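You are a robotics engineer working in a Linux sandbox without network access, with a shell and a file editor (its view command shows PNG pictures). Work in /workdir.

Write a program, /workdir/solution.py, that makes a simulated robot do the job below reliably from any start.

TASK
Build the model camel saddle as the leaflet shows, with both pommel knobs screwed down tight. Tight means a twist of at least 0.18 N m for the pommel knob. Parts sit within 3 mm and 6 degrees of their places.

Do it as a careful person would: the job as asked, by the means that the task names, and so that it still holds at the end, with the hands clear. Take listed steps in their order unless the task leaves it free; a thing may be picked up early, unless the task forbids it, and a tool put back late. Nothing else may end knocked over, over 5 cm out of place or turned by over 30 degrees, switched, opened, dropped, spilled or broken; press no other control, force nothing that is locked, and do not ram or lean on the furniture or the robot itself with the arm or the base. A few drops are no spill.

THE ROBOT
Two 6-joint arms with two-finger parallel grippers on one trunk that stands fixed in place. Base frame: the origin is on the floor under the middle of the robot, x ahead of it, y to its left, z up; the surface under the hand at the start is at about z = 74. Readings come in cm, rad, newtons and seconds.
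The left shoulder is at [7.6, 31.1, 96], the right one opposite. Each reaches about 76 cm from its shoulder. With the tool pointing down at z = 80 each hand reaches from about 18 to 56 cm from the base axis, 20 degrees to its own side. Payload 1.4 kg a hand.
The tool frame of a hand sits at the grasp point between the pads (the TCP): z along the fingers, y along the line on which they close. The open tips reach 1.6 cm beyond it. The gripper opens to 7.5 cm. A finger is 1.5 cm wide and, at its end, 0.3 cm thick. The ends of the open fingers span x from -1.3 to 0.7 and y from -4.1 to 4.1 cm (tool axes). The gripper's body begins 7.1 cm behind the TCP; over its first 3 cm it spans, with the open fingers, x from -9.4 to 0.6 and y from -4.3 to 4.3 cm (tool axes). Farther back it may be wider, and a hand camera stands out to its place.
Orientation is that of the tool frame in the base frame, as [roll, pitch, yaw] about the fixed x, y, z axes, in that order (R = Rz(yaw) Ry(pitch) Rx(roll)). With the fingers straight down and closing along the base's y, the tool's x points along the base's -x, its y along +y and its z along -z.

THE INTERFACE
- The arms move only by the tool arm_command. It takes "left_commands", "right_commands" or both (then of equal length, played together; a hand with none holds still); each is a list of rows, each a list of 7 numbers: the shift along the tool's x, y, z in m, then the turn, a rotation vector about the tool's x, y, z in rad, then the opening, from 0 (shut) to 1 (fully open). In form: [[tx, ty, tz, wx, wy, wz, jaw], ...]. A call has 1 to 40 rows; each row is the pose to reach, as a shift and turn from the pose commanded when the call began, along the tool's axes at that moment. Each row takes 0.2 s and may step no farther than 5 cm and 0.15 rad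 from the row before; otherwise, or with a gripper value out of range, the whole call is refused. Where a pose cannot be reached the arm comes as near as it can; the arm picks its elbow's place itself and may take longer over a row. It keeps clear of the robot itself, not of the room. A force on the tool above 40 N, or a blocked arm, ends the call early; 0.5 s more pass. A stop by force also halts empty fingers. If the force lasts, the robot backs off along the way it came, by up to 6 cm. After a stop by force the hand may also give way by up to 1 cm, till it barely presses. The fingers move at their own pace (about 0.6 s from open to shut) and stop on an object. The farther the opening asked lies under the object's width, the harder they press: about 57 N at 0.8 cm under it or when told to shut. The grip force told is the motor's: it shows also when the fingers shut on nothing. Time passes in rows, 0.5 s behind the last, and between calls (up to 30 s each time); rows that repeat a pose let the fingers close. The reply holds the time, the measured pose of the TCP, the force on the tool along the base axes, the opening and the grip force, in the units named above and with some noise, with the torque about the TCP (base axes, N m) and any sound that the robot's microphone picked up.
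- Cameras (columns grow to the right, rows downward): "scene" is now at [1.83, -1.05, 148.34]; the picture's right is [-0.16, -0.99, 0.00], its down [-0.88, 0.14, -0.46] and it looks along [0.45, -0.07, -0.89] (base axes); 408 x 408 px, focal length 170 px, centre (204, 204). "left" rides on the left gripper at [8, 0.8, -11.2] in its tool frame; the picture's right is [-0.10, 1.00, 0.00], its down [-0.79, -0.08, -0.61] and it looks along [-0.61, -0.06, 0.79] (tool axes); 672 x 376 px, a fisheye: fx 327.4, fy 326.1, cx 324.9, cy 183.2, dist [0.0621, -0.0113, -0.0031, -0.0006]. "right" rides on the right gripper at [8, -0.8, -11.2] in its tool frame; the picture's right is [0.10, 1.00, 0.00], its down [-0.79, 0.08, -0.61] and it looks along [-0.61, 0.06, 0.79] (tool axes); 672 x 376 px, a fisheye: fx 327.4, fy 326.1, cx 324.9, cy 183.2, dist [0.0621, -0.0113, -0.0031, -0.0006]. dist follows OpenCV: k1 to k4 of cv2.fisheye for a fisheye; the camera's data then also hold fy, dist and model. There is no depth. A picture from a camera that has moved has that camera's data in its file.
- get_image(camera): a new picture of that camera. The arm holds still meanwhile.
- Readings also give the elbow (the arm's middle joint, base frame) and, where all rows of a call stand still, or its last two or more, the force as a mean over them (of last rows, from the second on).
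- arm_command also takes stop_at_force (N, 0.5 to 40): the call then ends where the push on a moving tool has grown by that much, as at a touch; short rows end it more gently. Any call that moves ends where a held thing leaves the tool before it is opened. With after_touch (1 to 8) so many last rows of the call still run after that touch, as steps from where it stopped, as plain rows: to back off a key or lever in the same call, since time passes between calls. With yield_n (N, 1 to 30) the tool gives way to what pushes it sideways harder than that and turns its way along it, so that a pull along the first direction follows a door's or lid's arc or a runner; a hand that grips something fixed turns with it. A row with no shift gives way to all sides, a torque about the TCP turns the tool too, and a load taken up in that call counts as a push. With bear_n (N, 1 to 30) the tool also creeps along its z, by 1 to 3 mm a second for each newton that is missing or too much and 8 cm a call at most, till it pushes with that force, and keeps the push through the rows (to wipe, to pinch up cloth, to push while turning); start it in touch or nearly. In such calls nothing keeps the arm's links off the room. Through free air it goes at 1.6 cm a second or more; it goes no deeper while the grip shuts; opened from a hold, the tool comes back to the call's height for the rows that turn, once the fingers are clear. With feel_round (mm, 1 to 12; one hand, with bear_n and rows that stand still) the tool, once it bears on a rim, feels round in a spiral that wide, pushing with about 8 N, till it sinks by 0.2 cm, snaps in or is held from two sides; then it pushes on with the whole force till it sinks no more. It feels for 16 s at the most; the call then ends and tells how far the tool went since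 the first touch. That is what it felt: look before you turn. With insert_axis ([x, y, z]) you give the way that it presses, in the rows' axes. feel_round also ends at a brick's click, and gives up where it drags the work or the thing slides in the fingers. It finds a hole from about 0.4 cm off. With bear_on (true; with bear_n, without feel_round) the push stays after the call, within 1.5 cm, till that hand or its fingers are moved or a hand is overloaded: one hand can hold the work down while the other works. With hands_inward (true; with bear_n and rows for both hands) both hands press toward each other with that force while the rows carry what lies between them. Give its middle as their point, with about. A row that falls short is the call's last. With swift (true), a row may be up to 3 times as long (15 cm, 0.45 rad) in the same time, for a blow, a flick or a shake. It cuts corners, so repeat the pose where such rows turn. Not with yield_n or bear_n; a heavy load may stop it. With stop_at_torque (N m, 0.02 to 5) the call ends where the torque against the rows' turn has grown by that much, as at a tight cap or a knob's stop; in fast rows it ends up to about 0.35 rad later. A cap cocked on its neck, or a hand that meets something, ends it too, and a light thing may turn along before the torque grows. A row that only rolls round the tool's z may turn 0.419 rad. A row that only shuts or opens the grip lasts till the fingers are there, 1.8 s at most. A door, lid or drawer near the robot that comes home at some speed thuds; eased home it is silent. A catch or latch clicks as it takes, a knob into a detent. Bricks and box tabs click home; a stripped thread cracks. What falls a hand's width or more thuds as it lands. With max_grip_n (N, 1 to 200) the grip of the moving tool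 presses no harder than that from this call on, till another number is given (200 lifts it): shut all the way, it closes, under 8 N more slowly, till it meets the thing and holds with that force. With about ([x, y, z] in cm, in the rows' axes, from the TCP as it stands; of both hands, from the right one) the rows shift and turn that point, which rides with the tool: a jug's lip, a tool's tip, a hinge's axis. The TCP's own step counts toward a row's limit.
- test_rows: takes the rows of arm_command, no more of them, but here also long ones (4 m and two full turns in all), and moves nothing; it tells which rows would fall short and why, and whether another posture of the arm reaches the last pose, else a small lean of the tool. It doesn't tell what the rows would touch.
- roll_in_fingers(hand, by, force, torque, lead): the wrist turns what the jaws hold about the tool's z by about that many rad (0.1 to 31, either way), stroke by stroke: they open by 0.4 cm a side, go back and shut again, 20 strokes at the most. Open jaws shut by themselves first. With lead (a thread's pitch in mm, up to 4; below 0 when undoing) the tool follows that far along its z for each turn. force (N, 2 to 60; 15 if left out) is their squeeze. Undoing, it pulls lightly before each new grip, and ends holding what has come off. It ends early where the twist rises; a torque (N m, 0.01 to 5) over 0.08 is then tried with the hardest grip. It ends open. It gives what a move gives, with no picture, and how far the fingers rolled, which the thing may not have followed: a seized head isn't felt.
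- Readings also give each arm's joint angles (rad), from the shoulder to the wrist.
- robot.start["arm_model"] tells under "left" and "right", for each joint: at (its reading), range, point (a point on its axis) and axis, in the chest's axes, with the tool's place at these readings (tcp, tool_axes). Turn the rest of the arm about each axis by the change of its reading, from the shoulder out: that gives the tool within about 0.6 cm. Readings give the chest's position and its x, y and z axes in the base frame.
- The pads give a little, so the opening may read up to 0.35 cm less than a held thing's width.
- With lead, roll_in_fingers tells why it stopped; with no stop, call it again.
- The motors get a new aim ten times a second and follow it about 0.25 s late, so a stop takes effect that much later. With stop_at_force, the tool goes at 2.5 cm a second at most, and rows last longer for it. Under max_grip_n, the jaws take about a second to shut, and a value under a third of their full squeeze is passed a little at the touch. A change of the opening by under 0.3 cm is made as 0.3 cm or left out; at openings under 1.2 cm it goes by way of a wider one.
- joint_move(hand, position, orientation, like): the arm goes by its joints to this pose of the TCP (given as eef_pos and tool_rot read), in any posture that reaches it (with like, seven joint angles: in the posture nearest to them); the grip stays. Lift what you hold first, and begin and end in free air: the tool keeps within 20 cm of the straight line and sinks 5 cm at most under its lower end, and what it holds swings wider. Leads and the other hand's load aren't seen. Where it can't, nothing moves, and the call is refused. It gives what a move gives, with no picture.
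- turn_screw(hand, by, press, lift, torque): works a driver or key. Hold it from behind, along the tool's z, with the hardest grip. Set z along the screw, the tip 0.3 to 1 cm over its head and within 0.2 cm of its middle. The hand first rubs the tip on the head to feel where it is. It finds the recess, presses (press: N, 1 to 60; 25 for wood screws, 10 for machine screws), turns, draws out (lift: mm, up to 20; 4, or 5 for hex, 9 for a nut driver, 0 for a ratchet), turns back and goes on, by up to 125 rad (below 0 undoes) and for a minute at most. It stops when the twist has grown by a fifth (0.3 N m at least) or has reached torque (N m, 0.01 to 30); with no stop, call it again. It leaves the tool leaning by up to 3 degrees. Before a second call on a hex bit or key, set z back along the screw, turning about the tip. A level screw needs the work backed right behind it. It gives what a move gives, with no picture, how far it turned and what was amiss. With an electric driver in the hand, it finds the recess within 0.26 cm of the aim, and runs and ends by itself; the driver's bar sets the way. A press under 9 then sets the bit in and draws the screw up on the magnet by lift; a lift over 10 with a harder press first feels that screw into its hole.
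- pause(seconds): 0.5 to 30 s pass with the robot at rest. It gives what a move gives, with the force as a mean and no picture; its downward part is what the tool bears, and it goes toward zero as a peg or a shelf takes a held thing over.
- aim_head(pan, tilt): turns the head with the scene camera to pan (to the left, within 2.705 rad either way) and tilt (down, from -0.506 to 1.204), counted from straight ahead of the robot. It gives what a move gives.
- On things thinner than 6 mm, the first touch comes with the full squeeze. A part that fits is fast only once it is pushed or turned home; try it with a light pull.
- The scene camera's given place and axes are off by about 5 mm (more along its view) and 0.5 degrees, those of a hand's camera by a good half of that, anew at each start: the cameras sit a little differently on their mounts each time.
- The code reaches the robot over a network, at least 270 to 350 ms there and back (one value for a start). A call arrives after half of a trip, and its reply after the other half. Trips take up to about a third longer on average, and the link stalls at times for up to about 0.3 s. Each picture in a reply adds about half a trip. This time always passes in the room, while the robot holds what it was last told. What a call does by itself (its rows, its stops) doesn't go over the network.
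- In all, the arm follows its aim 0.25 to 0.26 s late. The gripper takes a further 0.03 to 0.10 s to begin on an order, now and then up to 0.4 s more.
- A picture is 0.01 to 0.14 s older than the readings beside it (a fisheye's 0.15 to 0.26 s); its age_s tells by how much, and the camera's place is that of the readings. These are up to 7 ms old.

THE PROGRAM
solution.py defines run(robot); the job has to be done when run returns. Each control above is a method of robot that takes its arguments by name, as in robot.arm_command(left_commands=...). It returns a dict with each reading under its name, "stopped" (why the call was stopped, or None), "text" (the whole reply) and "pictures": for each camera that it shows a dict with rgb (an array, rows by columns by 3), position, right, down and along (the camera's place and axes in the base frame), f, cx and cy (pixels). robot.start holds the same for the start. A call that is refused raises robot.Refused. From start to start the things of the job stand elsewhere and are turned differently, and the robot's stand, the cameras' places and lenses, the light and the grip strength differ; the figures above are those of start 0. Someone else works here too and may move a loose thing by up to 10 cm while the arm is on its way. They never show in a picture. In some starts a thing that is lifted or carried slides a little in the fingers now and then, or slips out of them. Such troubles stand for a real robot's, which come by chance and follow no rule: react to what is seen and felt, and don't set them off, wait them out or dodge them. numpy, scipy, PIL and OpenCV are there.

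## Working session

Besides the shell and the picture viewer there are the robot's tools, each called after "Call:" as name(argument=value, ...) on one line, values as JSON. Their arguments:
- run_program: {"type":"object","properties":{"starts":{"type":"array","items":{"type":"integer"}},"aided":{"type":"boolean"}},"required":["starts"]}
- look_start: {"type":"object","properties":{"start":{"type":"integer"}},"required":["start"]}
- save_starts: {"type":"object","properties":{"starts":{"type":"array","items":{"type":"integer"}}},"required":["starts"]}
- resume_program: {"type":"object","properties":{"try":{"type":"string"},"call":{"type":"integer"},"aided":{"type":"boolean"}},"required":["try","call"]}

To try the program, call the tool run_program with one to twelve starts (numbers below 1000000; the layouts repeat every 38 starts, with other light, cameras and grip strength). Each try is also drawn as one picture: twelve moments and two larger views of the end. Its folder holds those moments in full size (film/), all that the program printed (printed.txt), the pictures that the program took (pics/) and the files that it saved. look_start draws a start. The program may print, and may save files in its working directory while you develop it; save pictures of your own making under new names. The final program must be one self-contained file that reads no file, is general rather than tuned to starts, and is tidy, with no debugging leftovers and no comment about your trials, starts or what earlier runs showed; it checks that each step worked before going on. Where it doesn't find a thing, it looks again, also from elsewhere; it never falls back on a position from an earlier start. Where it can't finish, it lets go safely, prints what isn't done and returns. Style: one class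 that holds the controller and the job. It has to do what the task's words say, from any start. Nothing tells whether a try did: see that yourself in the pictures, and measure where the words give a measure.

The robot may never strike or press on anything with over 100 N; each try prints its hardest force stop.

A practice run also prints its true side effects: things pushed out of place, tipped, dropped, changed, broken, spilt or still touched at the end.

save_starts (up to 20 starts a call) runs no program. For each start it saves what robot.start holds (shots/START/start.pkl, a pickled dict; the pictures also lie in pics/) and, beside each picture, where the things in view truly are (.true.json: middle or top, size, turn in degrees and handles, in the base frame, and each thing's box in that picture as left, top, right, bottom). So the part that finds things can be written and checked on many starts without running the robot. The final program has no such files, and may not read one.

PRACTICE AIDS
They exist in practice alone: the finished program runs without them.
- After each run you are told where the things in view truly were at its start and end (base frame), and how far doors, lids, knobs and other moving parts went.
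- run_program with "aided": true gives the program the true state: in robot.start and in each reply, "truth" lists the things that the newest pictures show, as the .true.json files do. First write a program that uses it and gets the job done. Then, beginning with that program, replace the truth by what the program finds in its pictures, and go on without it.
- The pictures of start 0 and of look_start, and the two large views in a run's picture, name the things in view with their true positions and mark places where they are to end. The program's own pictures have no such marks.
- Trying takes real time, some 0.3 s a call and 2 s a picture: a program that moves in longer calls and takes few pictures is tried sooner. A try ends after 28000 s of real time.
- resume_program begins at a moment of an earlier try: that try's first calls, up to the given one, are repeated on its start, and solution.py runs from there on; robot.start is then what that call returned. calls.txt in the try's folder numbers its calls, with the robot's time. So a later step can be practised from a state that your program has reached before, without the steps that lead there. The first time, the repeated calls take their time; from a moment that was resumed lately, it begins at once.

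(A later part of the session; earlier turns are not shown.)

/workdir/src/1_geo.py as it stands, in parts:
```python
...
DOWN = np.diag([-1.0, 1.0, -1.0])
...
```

Call:
run_program(starts=[394,385,412,388,393,399], aided=true)

```text
start 394: the program ran to its end; ended at 1669 s after 861 calls; force stops 0; side effects: none; picture: runs/028_start394/film.png
truly, at the start (base frame, cm): saddle frame middle [41.3, 14.8, 75.2], turned -106.0 degrees; saddle arch middle [35.5, 41.8, 83.3], turned -81.0 degrees; side lattice middle [33.7, -12.0, 78.7], turned -103.0 degrees; pommel collar middle [48.5, 38.2, 75.5], turned 128.0 degrees; saddle arch middle [36.5, 35.5, 83.3], turned -81.0 degrees; side lattice middle [39.5, -13.3, 78.7], turned -103.0 degrees; pommel collar middle [24.9, 21.4, 75.5], turned -16.0 degrees; saddle seat middle [21.1, 2.5, 75.3], turned -86.0 degrees; pommel knob middle [39.1, -29.7, 75.5], turned 85.0 degrees; pommel knob middle [65.9, -15.1, 75.5], turned -20.0 degrees; arch rack middle [36.0, 38.7, 75.3], turned -81.0 degrees; lattice rack middle [36.6, -12.7, 75.3], turned -103.0 degrees; leaflet middle [67.7, 22.6, 87.3], turned -92.0 degrees
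truly, at the end (base frame, cm): saddle frame middle [41.3, 14.9, 75.2], turned -106.0 degrees; saddle arch middle [43.8, 23.3, 83.2], turned -106.0 degrees; side lattice middle [47.0, 13.3, 78.6], turned -106.0 degrees; pommel collar middle [38.9, 6.5, 88.9], turned -91.0 degrees; saddle arch middle [38.9, 6.5, 83.2], turned -106.0 degrees; side lattice middle [35.6, 16.5, 78.6], turned -106.0 degrees; pommel collar middle [43.8, 23.3, 88.9], turned -53.0 degrees; saddle seat middle [41.4, 14.9, 87.5], turned -106.0 degrees; pommel knob middle [38.9, 6.5, 91.9], turned -79.0 degrees; pommel knob middle [27.9, 0.4, 75.5], turned 25.0 degrees; arch rack middle [36.0, 38.7, 75.3], turned -81.0 degrees
trouble: the collar is not where it was
trouble: the knob is not where it was
trouble: the knob is not where it was
trouble: the knob is not where it was
trouble: the knob is not where it was
trouble: the knob is not where it was
trouble: the knob is not where it was
trouble: the knob is not where it was
trouble: the knob is not where it was
trouble: the knob is not where it was
not done: fit the knob

start 385: the program ran to its end; ended at 2031 s after 969 calls; force stops 0; side effects: none; picture: runs/028_start385/film.png
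truly, at the start (base frame, cm): saddle frame middle [57.9, -3.3, 75.2], turned 56.0 degrees; saddle arch middle [77.2, 13.1, 83.3], turned -137.0 degrees; side lattice middle [39.1, -25.6, 78.7], turned -159.0 degrees; pommel collar middle [41.4, 4.5, 75.5], turned 102.0 degrees; saddle arch middle [72.5, 8.7, 83.3], turned -137.0 degrees; side lattice middle [41.3, -31.2, 78.7], turned -159.0 degrees; pommel collar middle [48.6, 20.3, 75.5], turned 137.0 degrees; saddle seat middle [25.0, -23.0, 75.3], turned 30.0 degrees; pommel knob middle [33.6, -3.6, 75.5], turned 21.0 degrees; pommel knob middle [28.4, -36.8, 75.5], turned -81.0 degrees; lattice rack middle [40.2, -28.4, 75.3], turned -159.0 degrees
truly, at the end (base frame, cm): saddle frame middle [36.8, -6.0, 75.2], turned -49.0 degrees; saddle arch middle [42.6, -12.7, 83.1], turned -50.0 degrees; side lattice middle [32.3, -9.9, 78.6], turned 131.0 degrees; pommel collar middle [42.5, -12.8, 88.9], turned 169.0 degrees; saddle arch middle [31.1, 0.7, 83.2], turned 130.0 degrees; side lattice middle [41.4, -2.1, 78.6], turned 131.0 degrees; pommel collar middle [31.1, 0.7, 88.9], turned 112.0 degrees; saddle seat middle [36.8, -6.0, 87.5], turned -50.0 degrees; pommel knob middle [31.1, 0.7, 91.9], turned 114.0 degrees; pommel knob middle [42.6, -12.7, 91.9], turned 66.0 degrees; clay pot middle [40.3, -64.4, 78.6], turned -135.0 degrees; lattice rack middle [40.2, -28.4, 75.3], turned -159.0 degrees
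The saddle is built and both knobs are tight.

start 412: the program ran to its end; ended at 2078 s after 1042 calls; force stops 0; side effects: none; picture: runs/028_start412/film.png
truly, at the start (base frame, cm): saddle frame middle [48.4, 6.1, 75.2], turned 0.0 degrees; saddle arch middle [53.3, 30.0, 83.3], turned -96.0 degrees; side lattice middle [59.5, -17.0, 78.7], turned -86.0 degrees; pommel collar middle [35.2, 18.2, 75.5], turned -51.0 degrees; saddle arch middle [52.6, 23.6, 83.3], turned -96.0 degrees; side lattice middle [65.5, -16.5, 78.7], turned -86.0 degrees; pommel collar middle [52.5, 48.7, 75.5], turned -62.0 degrees; saddle seat middle [49.4, -21.6, 75.3], turned -88.0 degrees; pommel knob middle [38.2, -5.3, 75.5], turned 91.0 degrees; pommel knob middle [42.5, -11.1, 75.5], turned 21.0 degrees; arch rack middle [53.0, 26.8, 75.3], turned -96.0 degrees
truly, at the end (base frame, cm): saddle frame middle [34.2, 11.4, 75.2], turned -90.0 degrees; saddle arch middle [34.1, 20.2, 83.2], turned -90.0 degrees; side lattice middle [28.2, 11.4, 78.6], turned 90.0 degrees; pommel collar middle [34.1, 20.2, 88.9], turned -96.0 degrees; saddle arch middle [34.3, 2.6, 83.2], turned -90.0 degrees; side lattice middle [40.2, 11.4, 78.6], turned -90.0 degrees; pommel collar middle [34.2, 2.6, 88.9], turned -152.0 degrees; saddle seat middle [34.2, 11.5, 87.5], turned -90.0 degrees; pommel knob middle [34.3, 2.6, 91.9], turned -76.0 degrees; pommel knob middle [34.1, 20.2, 91.9], turned 147.0 degrees
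trouble: the hand does not get to its place
trouble: the hand does not get to its place
The saddle is built and both knobs are tight.

start 388: the program ran to its end; ended at 1786 s after 797 calls; force stops 0; side effects: none; picture: runs/028_start388/film.png
truly, at the start (base frame, cm): saddle frame middle [39.6, 2.9, 75.2], turned 158.0 degrees; saddle arch middle [47.0, 31.0, 83.3], turned -73.0 degrees; side lattice middle [42.2, -27.2, 78.7], turned -99.0 degrees; pommel collar middle [18.8, 17.9, 75.5], turned 37.0 degrees; saddle arch middle [48.9, 24.9, 83.3], turned -73.0 degrees; side lattice middle [48.1, -28.2, 78.7], turned -99.0 degrees; pommel collar middle [33.8, 27.1, 75.5], turned 60.0 degrees; saddle seat middle [29.9, -24.0, 75.3], turned 118.0 degrees; pommel knob middle [58.0, -32.2, 75.5], turned -157.0 degrees; pommel knob middle [52.4, -43.4, 75.5], turned 22.0 degrees; arch rack middle [47.9, 27.9, 75.3], turned -73.0 degrees; lattice rack middle [45.1, -27.7, 75.3], turned -99.0 degrees; leaflet middle [69.3, -4.2, 87.3], turned -90.0 degrees
truly, at the end (base frame, cm): saddle frame middle [33.1, -0.4, 75.2], turned 120.0 degrees; saddle arch middle [28.8, 7.2, 83.2], turned 120.0 degrees; side lattice middle [27.9, -3.3, 78.6], turned -60.0 degrees; pommel collar middle [18.8, 17.9, 75.5], turned 37.0 degrees; saddle arch middle [37.5, -8.0, 83.2], turned -61.0 degrees; side lattice middle [38.4, 2.6, 78.6], turned -60.0 degrees; pommel collar middle [28.8, 7.2, 88.9], turned 0.0 degrees; saddle seat middle [33.2, -0.3, 87.6], turned 120.0 degrees; pommel knob middle [58.0, -32.2, 75.5], turned -157.0 degrees; pommel knob middle [52.4, -43.4, 75.5], turned 22.0 degrees
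trouble: not found: collar
trouble: the collar is not where it was
trouble: the collar is not where it was
trouble: not found: collar
trouble: not found: collar
trouble: not found: collar
trouble: the collar is not where it was
trouble: not found: collar
trouble: not found: collar
trouble: the collar is not where it was
not done: fit the collar, fit the knob, fit the knob

start 393: the program ran to its end; ended at 645 s after 334 calls; force stops 0; side effects: none; picture: runs/028_start393/film.png
truly, at the start (base frame, cm): saddle frame middle [36.5, -0.5, 75.2], turned -44.0 degrees; saddle arch middle [29.4, 37.7, 83.3], turned -43.0 degrees; side lattice middle [67.5, -6.0, 78.7], turned -26.0 degrees; pommel collar middle [41.4, 27.5, 75.5], turned 174.0 degrees; saddle arch middle [34.1, 33.3, 83.3], turned -43.0 degrees; side lattice middle [70.1, -0.6, 78.7], turned -26.0 degrees; pommel collar middle [38.8, 21.7, 75.5], turned -32.0 degrees; saddle seat middle [60.0, -14.4, 75.3], turned -44.0 degrees; pommel knob middle [42.4, -18.0, 75.5], turned 111.0 degrees; pommel knob middle [50.2, 15.3, 75.5], turned -165.0 degrees; arch rack middle [31.8, 35.5, 75.3], turned -43.0 degrees; leaflet middle [61.6, 39.5, 87.3], turned -49.0 degrees; lattice rack middle [68.8, -3.3, 75.3], turned -26.0 degrees
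truly, at the end (base frame, cm): saddle frame middle [36.1, 5.6, 75.2], turned -90.0 degrees; saddle arch middle [36.2, -3.2, 83.2], turned -90.0 degrees; side lattice middle [42.2, 5.7, 78.6], turned -90.0 degrees; pommel collar middle [41.4, 27.5, 75.5], turned 174.0 degrees; saddle arch middle [36.0, 14.4, 83.2], turned -89.0 degrees; side lattice middle [30.1, 5.5, 78.6], turned -90.0 degrees; pommel collar middle [38.8, 21.7, 75.5], turned -32.0 degrees; saddle seat middle [53.2, -3.7, 75.3], turned 90.0 degrees; pommel knob middle [42.4, -18.0, 75.5], turned 111.0 degrees; pommel knob middle [50.2, 15.3, 75.5], turned -165.0 degrees; clay pot middle [34.6, 72.8, 78.6], turned -45.0 degrees; arch rack middle [31.8, 35.5, 75.3], turned -43.0 degrees
trouble: the seat is not seen in the hand
trouble: the seat is not seen in the hand
trouble: the seat is not seen in the hand
trouble: the seat is not seen in the hand
trouble: the seat is not seen in the hand
trouble: the seat is not seen in the hand
trouble: the seat is not seen in the hand
trouble: the seat is not seen in the hand
trouble: the seat is not seen in the hand
not done: fit the seat, fit the collar, fit the collar, fit the knob, fit the knob

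start 399: the program ran to its end; ended at 2826 s after 1306 calls; force stops 0; side effects: none; picture: runs/028_start399/film.png
truly, at the start (base frame, cm): saddle frame middle [42.0, 5.7, 75.2], turned -97.0 degrees; saddle arch middle [37.7, 35.5, 83.3], turned -87.0 degrees; side lattice middle [44.8, -22.8, 78.7], turned -61.0 degrees; pommel collar middle [19.7, 6.4, 75.5], turned 169.0 degrees; saddle arch middle [38.0, 29.1, 83.3], turned -87.0 degrees; side lattice middle [50.0, -19.9, 78.7], turned -61.0 degrees; pommel collar middle [22.5, 32.0, 75.5], turned 53.0 degrees; saddle seat middle [30.3, -20.4, 75.3], turned -113.0 degrees; pommel knob middle [42.1, -41.6, 75.5], turned 22.0 degrees; pommel knob middle [60.3, -36.7, 75.5], turned -142.0 degrees; arch rack middle [37.9, 32.3, 75.3], turned -87.0 degrees; lattice rack middle [47.4, -21.4, 75.3], turned -61.0 degrees
truly, at the end (base frame, cm): saddle frame middle [37.6, 6.0, 75.2], turned -96.0 degrees; saddle arch middle [38.5, 14.7, 83.2], turned 84.0 degrees; side lattice middle [31.7, 6.6, 78.6], turned 84.0 degrees; pommel collar middle [36.7, -2.8, 88.9], turned 95.0 degrees; saddle arch middle [36.7, -2.7, 83.2], turned -96.0 degrees; side lattice middle [43.6, 5.4, 78.6], turned 84.0 degrees; pommel collar middle [38.5, 14.7, 88.9], turned 24.0 degrees; saddle seat middle [37.6, 6.1, 87.5], turned -96.0 degrees; pommel knob middle [36.7, -2.7, 91.9], turned 166.0 degrees; pommel knob middle [38.5, 14.7, 91.9], turned -46.0 degrees; arch rack middle [37.9, 32.3, 75.3], turned -87.0 degrees
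trouble: not found: collar
trouble: not found: collar
trouble: not found: collar
trouble: not found: collar
trouble: the collar is not seen in the hand
The saddle is built and both knobs are tight.
```

```bash
cd /workdir && cat > tmp/brief.sh <<'E'
# brief notes of a run: picks, troubles, retries
grep -v "  match\|  hold \|^\[[0-9]*\]  down [0-2]\|picked w\|  stroke\|  seat 0.[5-9]\|SET DOWN\|surveyed\|None moved 99\|truth frame" runs/$1/notes.txt | cut -c1-${2:-130}
E
bash tmp/brief.sh 028_start394 | head -48
```

```text
[13] calib l [ 0.01  0.08 -0.2 ] err [ 0.1  0.2 -0.1  0.2  0.   0.7]
[23] calib r [ 0.12 -0.03 -0.07] err [-0.3 -0.4  0.  -0.5  1.6 -0.7]
[26] found knob [ 66.5 -14.7] right moved 99 err 0.7
[31] found collar [24.9 21.6] left moved 99 err 0.2
[35] found knob [ 39.7 -29.5] right moved 99 err 0.6
[39] found collar [48.4 38.5] left moved 99 err 0.3
[64] found seat [24.9  3.1] None moved 3.5 err 0.7
[64] PICK l side lattice [ 34. -12.] at [ 1.5 -0. ] pitch 10 yaw 180 cost 0.4
[101]  down 4 more; miss [-0.03 -0.12  0.13] [-0.32 -0.09 -0.09] true-believed [ 0.07  0.09 -0.36] yaw -0.9 tilt 2/0.3
[110] PICK r side lattice [ 40. -13.] at [-1.5  0. ] pitch 20 yaw 0 cost 0.6
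[150] PICK l arch [35. 42.] at [0. 0.] pitch 0 yaw 0 cost 0.3
[190] PICK l arch [36. 36.] at [0. 0.] pitch 0 yaw 180 cost 0.3
[227] PICK l seat [25.  3.] at [ 3. -0.] pitch 0 yaw 180 cost 0.9
[261]  down 3 more; miss [-0.01  0.01  0.01] [-0.07 -0.09 -0.08] true-believed [-0.23  0.03 -0.09] yaw 0.1 tilt 0/0.1
[268] PICK l collar [48. 39.] at [0. 0.] pitch 0 yaw 0 cost 0.8
[274] TROUBLE look:1112 < approach:1394 < reach_round:1417 < pick:1431 < pick:1963 < fetch:1809
[278] found collar [53.7 30.5] left moved 9.6 err 0.6
[278] PICK l collar [25. 22.] at [0. 0.] pitch 0 yaw -67 cost 0.8
[316]  down 3 more; miss [-0.08 -0.02  0.08] [ 0.04  0.12 -0.05] true-believed [ 0.02 -0.1   0.02] yaw -0.0 tilt 0/0.1
[323] PICK l collar [54. 30.] at [0. 0.] pitch 0 yaw -67 cost 1.1
[344]  down 4 more; miss [-0.21  0.03 -0.31] [-0.12  0.26 -0.05] 
[351]   hold* collar 0.82 0.79 n13 c0 [ 0.03 -0.09  0.15 -0.    0.   -0.  ] true-believed [-0.02  0.14 -0.03] yaw -0.0 tilt 1/0.9
[365]   hold* collar 0.77 0.75 n13 c0 [-0.04  0.07 -0.13  0.   -0.   -0.  ] true-believed [ 0.02 -0.04  0.05] yaw -0.0 tilt 0/0.3
[370] PICK r knob [ 40. -30.] at [0. 0.] pitch 0 yaw 0 cost 0.4
[400] PICK l knob [ 24. -12.] at [0. 0.] pitch 0 yaw -135 cost 1.6
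[427]   hold* knob 0.58 0.56 n19 c0 [ 0.08  0.09  0.19  0.01  0.01 -0.  ] true-believed [-0.04 -0.1  -0.19] yaw 0.0 tilt 1/0.1
[437]   pull True stayed 0.65 lifted 0.68 n113 rise 0.41 [0.9, 0.9, 17.0, 0.0]
[660] PICK r knob [ 66. -15.] at [0. 0.] pitch 45 yaw 22 cost 1.7
[688] PICK l knob [28.  1.] at [0. 0.] pitch 0 yaw -90 cost 0.4
[705] TROUBLE look:1112 < come_down:1406 < come_down:1957 < reach_round:1418 < pick:1431 < pick:1963 < fetch:1809
[711] found knob [28.3  0.6] left moved 0.0 err 0.4
[711] PICK l knob [28.  1.] at [0. 0.] pitch 0 yaw -45 cost 0.4
[722] TROUBLE look:1112 < come_down:1406 < come_down:1957 < reach_round:1418 < pick:1431 < pick:1963 < fetch:1809
[728] found knob [28.3  0.6] left moved 0.0 err 0.4
[728] PICK l knob [28.  1.] at [0. 0.] pitch 0 yaw -45 cost 0.4
[741] TROUBLE look:1112 < come_down:1406 < come_down:1957 < reach_round:1418 < pick:1431 < pick:1963 < fetch:1809
[747] found knob [28.3  0.6] left moved 0.0 err 0.5
[747] PICK l knob [28.  1.] at [0. 0.] pitch 0 yaw -45 cost 1.7
[760] TROUBLE look:1112 < come_down:1406 < come_down:1957 < reach_round:1418 < pick:1431 < pick:1963 < fetch:1809
[766] found knob [28.2  0.5] left moved 0.0 err 0.4
[766] PICK l knob [28.  1.] at [0. 0.] pitch 0 yaw -45 cost 1.9
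[779] TROUBLE look:1112 < come_down:1406 < come_down:1957 < reach_round:1418 < pick:1431 < pick:1963 < fetch:1809
[785] found knob [28.3  0.5] left moved 0.0 err 0.4
[785] PICK l knob [28.  1.] at [0. 0.] pitch 0 yaw -45 cost 4.0
[796] TROUBLE look:1112 < come_down:1406 < come_down:1957 < reach_round:1418 < pick:1431 < pick:1963 < fetch:1809
[802] found knob [28.2  0.5] left moved 0.0 err 0.3
[802] PICK l knob [28.  0.] at [0. 0.] pitch 0 yaw -45 cost 1.0
[815] TROUBLE look:1112 < come_down:1406 < come_down:1957 < reach_round:1418 < pick:1431 < pick:1963 < fetch:1806
```

```bash
cd /workdir && wc -l src/*.py && sed -n 1,420p src/7_job.py
```

```text
  219 src/1_geo.py
  123 src/2_arm.py
  103 src/3_parts.py
  146 src/4_cam.py
  118 src/5_fit.py
  117 src/6_find.py
 1056 src/7_job.py
 1882 total
# ---------------------------------------------------------------- the job

# The tool's true pose differs from its reading by a shift and a turn in the axes before the last joint.
# Their sigmas: for a constant, for a slope along each joint and for a part that holds only nearby.
USUAL_JOINTS = np.array([0, 0.5, 1.6, 1.0, 0, 0])
ERROR_SIGMA = np.ravel([[0.35, 0.35, 0.55] + [rad(2.2)] * 3, [0.35, 0.7, 0.35] + [rad(0.7)] * 3]
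                       + [[0.35] * 3 + [rad(0.7)] * 3] * 4 + [[0.15] * 3 + [rad(0.7)] * 3, [0.12] * 3 + [rad(0.25)] * 3])
BACKLASH = np.array([0.08] * 3 + [rad(0.15)] * 3)
FRICTION = rad([0.08, 0.42, 0.22, 0.32, 0.12, 0.12])
MOST_SAG = rad([0.8, 2.0, 1.7, 1.7, 1.2, 1.0])
PARKED = np.array([1.2, 0, 1.7, 1.2, 0, 0])
MIN_SLACK = 0.06
MIN_ROOM = 0.15
PICK_RISE = 3.2
GENTLE, FIRM = 8, 200
THREAD, LEAD, TIGHT = 0.62, 0.1, 0.26
TRIES = np.array([[0, 0, 0], [0, 0, 0], [0.25, 0, 0], [-0.25, 0, 0], [0, 0.2, 0], [0, -0.2, 0], [0.5, 0, 0], [-0.5, 0, 0]])
ASTRAY, SIGHT = 14.0, 52.0
MOST_TROUBLES = 8
DETOUR, HOPELESS = 2.2, 30.0
NO_PLAN = Record(cost=np.inf)
FOOTPRINT = box([0, 0, 10], [25, 15.2, 20])


def cost_of(option):
    return option.cost


def regrip_cost(sort):
    """Lattices and arches stand on the table only on their narrow tenons."""
    return DETOUR * (3 if sort in (LATTICE, ARCH) else 1)


def apart(sites, site):
    """How far the frame's ends are, at most, from where they would be on another site."""
    return norm((sites - site)[..., :2, 3], axis=-1) + 12 * np.abs(sites[..., :2, 0] @ site[:2, 1])


class SaddleBuilder:
    """Moves the arms by what the cameras show and builds the saddle step by step."""

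    def __init__(self, robot):
        self.robot = robot
        self.random = np.random.default_rng(0)
        self.arms = [Record(name=name, side=side, jaw=1.0, load=None, hold=None, errand=None, calibrated=False,
                            errors=0 * ERROR_SIGMA, spread=np.diag(ERROR_SIGMA ** 2), seen_at=USUAL_JOINTS,
                            sag=np.zeros(6), lens=make_view(robot.start["pictures"][name]))
                     for name, side in (("left", 1), ("right", -1))]
        self.note(robot.start)
        for arm in self.arms:
            arm.aim, arm.mount = arm.read, inv(arm.read) @ arm.lens.T
        self.table = self.site = None
        self.troubles = 0
        self.things = []
        self.add(LEAFLET)
        self.frame = self.add(FRAME)
        for sort, content, places in RACKS:
            rack = self.add(sort)
            for local in places:
                self.add(content, rack, local)
        for sort in (SEAT, KNOB, KNOB, COLLAR, COLLAR):
            self.add(sort)

    # ------------------------------------------------------------ readings and plain moves

    def note(self, reply):
        for arm in self.arms:
            R = Rotation.from_euler("xyz", reply[arm.name + "_tool_rot"]).as_matrix()
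            arm.read = pose(reply[arm.name + "_eef_pos"], R)
            arm.width = reply[arm.name + "_width"]
        return reply

    def error_terms(self, arm, joints):
        nearness = np.exp(-(norm(joints - arm.seen_at, axis=-1, keepdims=True) / 0.6) ** 2)
        return np.concatenate([np.ones_like(nearness), joints - USUAL_JOINTS, nearness], -1)

    def error_at(self, arm, read):
        """The true pose of the tool in the axes of its reading, for one or many readings."""
        joints = joints_of(arm.side, read)
        error = self.error_terms(arm, joints) @ arm.errors.reshape(-1, 6)
        roll = poses_of(0, joints[..., 5:] * UP)
        return roll @ poses_of(error[..., :3], error[..., 3:]) @ np.swapaxes(roll, -1, -2)

    def tool(self, arm):
        return arm.read @ self.error_at(arm, arm.read)

    def as_read(self, arm, T, rounds=3):
        """What the readings tell when the tool truly is at T."""
        read = T
        for _ in range(rounds):
            read = T @ inv(self.error_at(arm, read))
        return read

    def joints(self, arm, T=None, rounds=3):
        """The joints' readings now, or with the tool at T."""
        return joints_of(arm.side, arm.read if T is None else self.as_read(arm, T, rounds))

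    def send(self, arm, path, touch=False, **options):
        """Plays a path of joint readings. The command leads each joint by its sag and by its friction."""
        start = self.joints(arm)
        lead, commands = joints_of(arm.side, arm.aim) - start, []
        for before, joints in zip([start, start, *path], [start, *path]):
            lead = np.clip(lead + 4 * (joints - before), arm.sag - FRICTION, arm.sag + FRICTION)
            commands.append(tool_of(arm.side, joints + lead))
        for first in range(0, len(commands), 20):
            chunk = commands[first:first + 20]
            rows = [[*(untwist(inv(arm.aim) @ T) * [0.01, 0.01, 0.01, 1, 1, 1]), arm.jaw] for T in chunk]
            reply = self.note(self.robot.arm_command(**{arm.name + "_commands": rows}, **options))
            arm.aim = chunk[-1]
            if reply["stopped"] or "out of reach" in reply["text"]:
                arm.aim, arm.sag = arm.read, np.zeros(6)
                raise RuntimeError(f"the arm was stopped: {reply['stopped'] or 'a pose is out of reach'}")
        if not touch:
            lead += path[-1] - self.joints(arm)
            arm.sag = np.clip(np.clip(arm.sag, lead - FRICTION, lead + FRICTION), -MOST_SAG, MOST_SAG)
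        return reply

    def glide(self, arm, T, step=1.5, touch=False):
        """One straight move of the tool to T, with time to settle."""
        goal = self.as_read(arm, T)
        distance, angle = gap(arm.read, goal)
        count = int(max(distance / step, angle / 0.09)) + 1
        poses = np.array([between(arm.read, goal, min(i / count, 1)) for i in range(1, count + 4)])
        return self.send(arm, joints_of(arm.side, poses), touch)

    def move(self, arm, T, step=1.5):
        """A straight move through free air, repeated where it falls short."""
        for _ in range(3):
            self.glide(arm, T, step)
            distance, angle = gap(self.tool(arm), T)
            if distance + 6 * angle < 0.6:
                return
            if distance > 3:
                break
        raise RuntimeError("the hand does not get to its place")

    def set_jaw(self, arm, width, squeeze=FIRM):
        arm.jaw = float(np.clip(width / FULL_OPENING, 0, 1))
        self.send(arm, [self.joints(arm)] * (2 if squeeze == FIRM else 8), touch=True, max_grip_n=squeeze)

    # ------------------------------------------------------------ what is where

    def add(self, sort, base=None, local=np.eye(4)):
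        """A thing that is yet to be found. `lost` tells how far from its last place a thing may be."""
        self.things.append(Record(tag=object(), kind=sort, T=raised(local, -999), base=base, doubt=1.0,
                                  lost=0.0 if base else np.inf, home=None, tight=False))
        return self.things[-1]

    def group(self, thing):
        """The thing and all that it carries."""
        return [thing] + [part for other in self.things if other.base is thing for part in self.group(other)]

    def root(self, thing):
        return self.root(thing.base) if thing.base else thing

    def standing(self):
        """The things that stand on the table."""
        held = [arm.load for arm in self.arms]
        return [thing for thing in self.things
                if not (thing.base or thing.lost or thing in held or thing.kind is LEAFLET)]

    def shift(self, thing, T):
        motion = T @ inv(thing.T)
        for member in self.group(thing):
            member.T = motion @ member.T

    def follow_loads(self):
        for arm in self.arms:
            if arm.load:
                self.shift(arm.load, self.tool(arm) @ arm.hold)

    def bodies(self, without=()):
        """The (shape, pose) of the things whose place is known."""
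        self.follow_loads()
        return [(BEAM, np.eye(4))] + [(thing.kind.form, thing.T) for thing in self.things
                                      if not (thing in without or self.root(thing).lost)]

    def hand(self, arm):
        load = [(part.kind.form, arm.hold @ inv(arm.load.T) @ part.T) for part in self.carried(arm)]
        return hand_solids(arm.width if arm.load else max(arm.width, arm.jaw * FULL_OPENING), load)

    def carried(self, arm):
        return self.group(arm.load) if arm.load else []

    def cloud(self, without=()):
        """Points on all that is in the way; lost things count where they were last."""
        self.follow_loads()
        return np.vstack([BEAM.cloud] + [apply(thing.T, thing.kind.form.cloud) for thing in self.things if thing not in without])

    # ------------------------------------------------------------ looking

    def picture(self, camera):
        return make_view(self.robot.get_image(camera=camera)["pictures"][camera])

    def scene_view(self, pan, tilt):
        self.note(self.robot.aim_head(pan=pan, tilt=tilt))
        view = self.picture("scene")
        view.blind = hidden_by_robot(view, [(arm.side, self.joints(arm)) for arm in self.arms])
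        view.arm = None
        return view

    def hand_view(self, arm):
        """A new picture from the hand, with the camera where the arm is believed to hold it."""
        view = self.picture(arm.name)
        joints = self.joints(arm)
        fade = np.r_[np.ones(len(ERROR_SIGMA) - 6), self.error_terms(arm, joints)[-1] * np.ones(6)]
        arm.errors = arm.errors * fade
        arm.spread = arm.spread * np.outer(fade, fade) + np.diag((1 - fade ** 2) * ERROR_SIGMA ** 2)
        arm.spread[-6:, -6:] += np.diag(BACKLASH ** 2)
        arm.seen_at = joints
        view.T = self.tool(arm) @ arm.mount
        view.blind = hidden_by_hand(view, arm.mount, arm.width)
        view.arm, view.table = arm, self.table
        return view

    def camera_span(self, arm):
        """Six directions in which the arm's errors may lie: how they move the camera and change the errors."""
        terms = np.kron(self.error_terms(arm, arm.seen_at), np.eye(6))
        root = np.linalg.cholesky(terms @ arm.spread @ terms.T)
        return adjoint(inv(arm.mount) @ pose(R=rz(arm.seen_at[5]))) @ root, arm.spread @ terms.T @ inv(root).T

    def match(self, view, things, search=0.0):
        """Fits loose things, with what they carry, and the arm's errors to a hand picture.

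        Notes for each whether it was seen: None where too little of it is in view.
        """
        arm = view.arm
        camera, gain = self.camera_span(arm)
        parts = [part for thing in things for part in self.group(thing)]
        blocks = [camera] + [freedom(0.04, 0.04, 0, 0, 0, 0.004) if part.base else
                             freedom(part.doubt, part.doubt, 0, 0, 0, part.doubt / 12) for part in parts]
        ends = np.cumsum([block.shape[1] for block in blocks])
        camera, *spans = [np.pad(block, ((0, 0), (end - block.shape[1], ends[-1] - end)))
                          for block, end in zip(blocks, ends)]
        for part, span in zip(parts, spans):
            span[5] *= not part.kind.round
            if part.base:
                span += adjoint(inv(part.T) @ part.base.T) @ spans[parts.index(part.base)]
        movers = [(part.kind.form, part.T, span) for part, span in zip(parts, spans)]
        others = self.bodies(parts)
        reaches = (12, 6, 3, 2) if search else (6, 3, 2)
        fits = [fit_edges(view, movers, camera, others, reaches)]
        if search and fits[0].amount > 8 and fits[0].worst < 0.6:
            main = int(np.argmax(np.trace(fits[0].amounts, axis1=1, axis2=2)))
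            for motion in search_edges(view, [mover[:2] for mover in movers], main, search, (-0.07, 0.0, 0.07), others):
                start = state_for(view, movers[main], camera, motion)
                fits.append(fit_edges(view, movers, camera, others, reaches, start))
        fit = max(fits, key=lambda f: f.share + f.worst - f.cost / 300 - (f.amount < 0.5 * fits[0].amount))
        self.last_fit = fit
        for thing in things:
            own = [self.root(part) is thing for part in parts]
            found = thing.found = tally(fit.hits[own], fit.amounts[own])
            thing.seen = None if found.amount < (8 if thing.kind.round else 40) else bool(
                found.share > 0.47 and found.worst > 0.38)
        good = [thing for thing in things if thing.seen]
        if good and any(thing.seen is False for thing in things):
            self.match(view, good, search)
        elif good:
            arm.errors = arm.errors + gain @ fit.state[:6]
            arm.spread = arm.spread - gain @ (np.eye(6) - fit.spread[:6, :6]) @ gain.T
            view.T = self.tool(arm) @ arm.mount
            for part, T in zip(parts, fit.poses):
                if self.root(part).seen:
                    part.T, part.doubt = T, 0.12

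    def look(self, arm, thing, search=0.0):
        """Corrects the arm and the things in view by a picture, and makes sure that the thing is there."""
        view = self.hand_view(arm)
        root = self.root(thing)
        self.match(view, self.standing(), search)
        if root.seen is False:
            root.doubt = 1.0
            self.match(view, [root], 2.5)
        if root.seen is False:
            root.lost = ASTRAY
            raise RuntimeError(f"the {root.kind.name} is not where it was")
        return view

    def measure_hold(self, view):
        """Measures how the load sits between the pads: much as it was taken, or else as it has slid since."""
        arm, thing = view.arm, view.arm.load
        members = self.carried(arm)
        others = self.bodies(members)
        tool = self.tool(arm)
        axes = adjoint(pose(R=ry(np.arctan2(tool[2, 0], tool[2, 2]))))
        sways = not thing.kind.round

        def fitted(slide, sink, sway, start=0.0):
            span = axes * [slide, 0.04, -sink, 0.004 + arm.lean / 30, sway * sways, 0.02 if thing.kind is ARCH else 0.006]
            poses = [tool @ arm.taken @ inv(thing.T) @ part.T for part in members]
            movers = [(part.kind.form, T, adjoint(inv(T) @ tool) @ span) for part, T in zip(members, poses)]
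            return fit_edges(view, movers, 0 * span, others, (5, 3, 2), start)

        fit = fitted(0.05, 0.11, 0.025)
        if grade_of(fit) < arm.grade - 0.15:
            starts = product((0, -1.3, 1.3), [0], (0, 0.8, 1.7, 2.7), [0], (0, -1.3, 1.3)[:1 + 2 * sways], [0])
            slid = max((fitted(0.25, 0.6, 0.055, start) for start in starts), key=grade_of)
            if grade_of(slid) > grade_of(fit) + 0.15:
                fit, arm.taken = slid, inv(tool) @ slid.poses[0]
        self.last_fit = fit
        if fit.share < 0.3:
            raise RuntimeError(f"the {thing.kind.name} is not seen in the hand")
        arm.hold, arm.grade = inv(tool) @ fit.poses[0], grade_of(fit)

    # ------------------------------------------------------------ finding

    def spot(self, view, thing, radius):
        """Looks for a thing in a picture, within the radius of its last place."""
        members = self.group(thing)
        spots = spots_on(self.table, 0.8 if thing.kind.round else 1.5)
        spots = spots[norm(spots - thing.T[:3, 3], axis=1) < radius]
        if thing.kind.round:
            spots = spots[norm(spots - view.T[:3, 3], axis=1) < SIGHT + 4]
        T = find(view, [(part.kind, inv(thing.T) @ part.T) for part in members], spots, self.bodies(members))
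        if T is not None:
            self.shift(thing, T)
            thing.lost, thing.doubt = 0.0, 1.0

    def vantages(self, arm):
        """Free poses of the empty hand, high over the table, at random: (joints, the view from there)."""
        hand, cloud = self.hand(arm), self.cloud()
        arm.lens.blind = hidden_by_hand(arm.lens, arm.mount, 0)
        for swing, out, pitch, yaw in self.random.uniform([-1.1, 18, -0.25, -0.6], [0.5, 48, 0.6, 0.6], (150, 4)):
            R = rz(swing * arm.side)
            tool = pose(shoulder_of(arm.side) + R @ [out, 0, 1], R @ rz(yaw) @ ry(-pitch) @ DOWN)
            joints = self.joints(arm, tool)
            if slack(joints) > 0.1 and self.room(arm, joints, hand, cloud, 5)[1] >= 5:
                yield joints, Record(**{**vars(arm.lens), "T": tool @ arm.mount, "table": self.table})

    def in_sight(self, view, points):
        """Which of the points the view shows well, together with what is round them."""
        eye = view.T[:3, 3]
        around = points[:, None] + 2.5 * np.vstack([np.eye(3), -np.eye(3)])
        seen = usable(view, pixels_of(view, around)).all(1) & (norm(points - eye, axis=1) < SIGHT)
        seen[seen] = first_hit(eye, points[seen], [(Record(solids=[form.hull]), T) for form, T in self.bodies()]) > 1
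        return seen

    def overview(self, arms, points):
        """A picture from the hand that can see most of the points, or None if none can see any."""
        options = [(self.in_sight(view, points).sum(), arm, joints) for arm in arms for joints, view in self.vantages(arm)]
        count, arm, joints = max(options, key=lambda option: option[0], default=(0, None, None))
        if not count:
            return None
        self.park(self.arms[arm.side > 0])
        self.set_jaw(arm, 0)
        self.travel(arm, joints)
        view = self.hand_view(arm)
        self.match(view, self.standing(), 6)
        return view

    def calibrate(self, arm):
        """Finds how the camera sits on the hand, by the fingers' outline against the table; then the arm's errors."""
        outline = apply(inv(arm.mount), np.vstack([apply(T, FINGER.P[FINGER.length > 0][::9]) for T in finger_poses(6)]))

        def bare(view):
            points = apply(view.T, outline)
            return np.mean(over_table(view, points, 3) & np.isinf(first_hit(view.T[:3, 3], points, self.bodies())))

        self.park(self.arms[arm.side > 0])
        self.travel(arm, max(self.vantages(arm), key=lambda vantage: bare(vantage[1]))[0])
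        mount, span = arm.mount, freedom(0.17, 0.2, 0.35, 0.004, 0.004, 0.004)
        for width, reaches in ((FULL_OPENING, (14, 8, 4, 2)), (4.5, (6, 3, 2))):
            self.set_jaw(arm, width)
            view = self.picture(arm.name)
            view.T = mount
            fit = fit_edges(view, [(FINGER, T, 0 * span) for T in finger_poses(arm.width)], span, reaches=reaches)
            self.last_fit = fit
            if fit.worst < 0.45:
                raise RuntimeError("the fingers are not seen well")
            mount, span = fit.camera, span @ np.linalg.cholesky(fit.spread)
        arm.mount = mount
        marks = [apply(thing.T, ring(3, 8, sides=5)) for thing in self.standing() if not thing.kind.round]
        if not (marks and self.overview([arm], np.vstack(marks)) and any(thing.seen for thing in self.standing())):
            raise RuntimeError("the hand's camera does not find the things that the head's has seen")
        arm.calibrated = True

    def views(self):
        """Ever more pictures to find things in: from the hands as they are, from the head, from the hands moved about."""
        for arm in self.arms:
            if arm.calibrated and not self.parked(arm):
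                view = self.hand_view(arm)
                self.match(view, self.standing(), 2.5)
                yield view
        for pan, tilt in ((0, 0.95), (0.4, 1.0), (-0.4, 0.85)):
            if any(thing.lost and not thing.kind.round for thing in self.things):
                for arm in self.arms:
                    self.park(arm)
                view = self.scene_view(pan, tilt)
                self.table = self.table or find_table(view)
                yield view
        for arm in self.arms:
            if not arm.calibrated:
                self.calibrate(arm)
        unseen = spots_on(self.table, 3) + 1.5 * UP
        while True:
            near = [norm(unseen - thing.T[:3, 3], axis=1) < thing.lost for thing in self.missing()]
            unseen = unseen[np.any(near, 0)]
            view = self.overview([arm for arm in self.arms if not arm.load], unseen)
            if not view:
                return
            seen = self.in_sight(view, unseen)
            yield view
            if not seen.any():
                return
            unseen = unseen[~seen]

    def missing(self):
        return [thing for thing in self.things if thing.lost and thing.kind is not LEAFLET]

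    def survey(self):
        """Finds all things whose place is not known. Where that fails, the next search takes in the whole table."""
        for view in self.views():
            for thing in self.things:
                if thing.lost and (view.arm or not thing.kind.round):
                    self.spot(view, thing, thing.lost)
            if not self.missing():
                return
        for thing in self.missing():
            thing.lost = np.inf
        raise RuntimeError("not found: " + ", ".join(thing.kind.name for thing in self.missing()))
```

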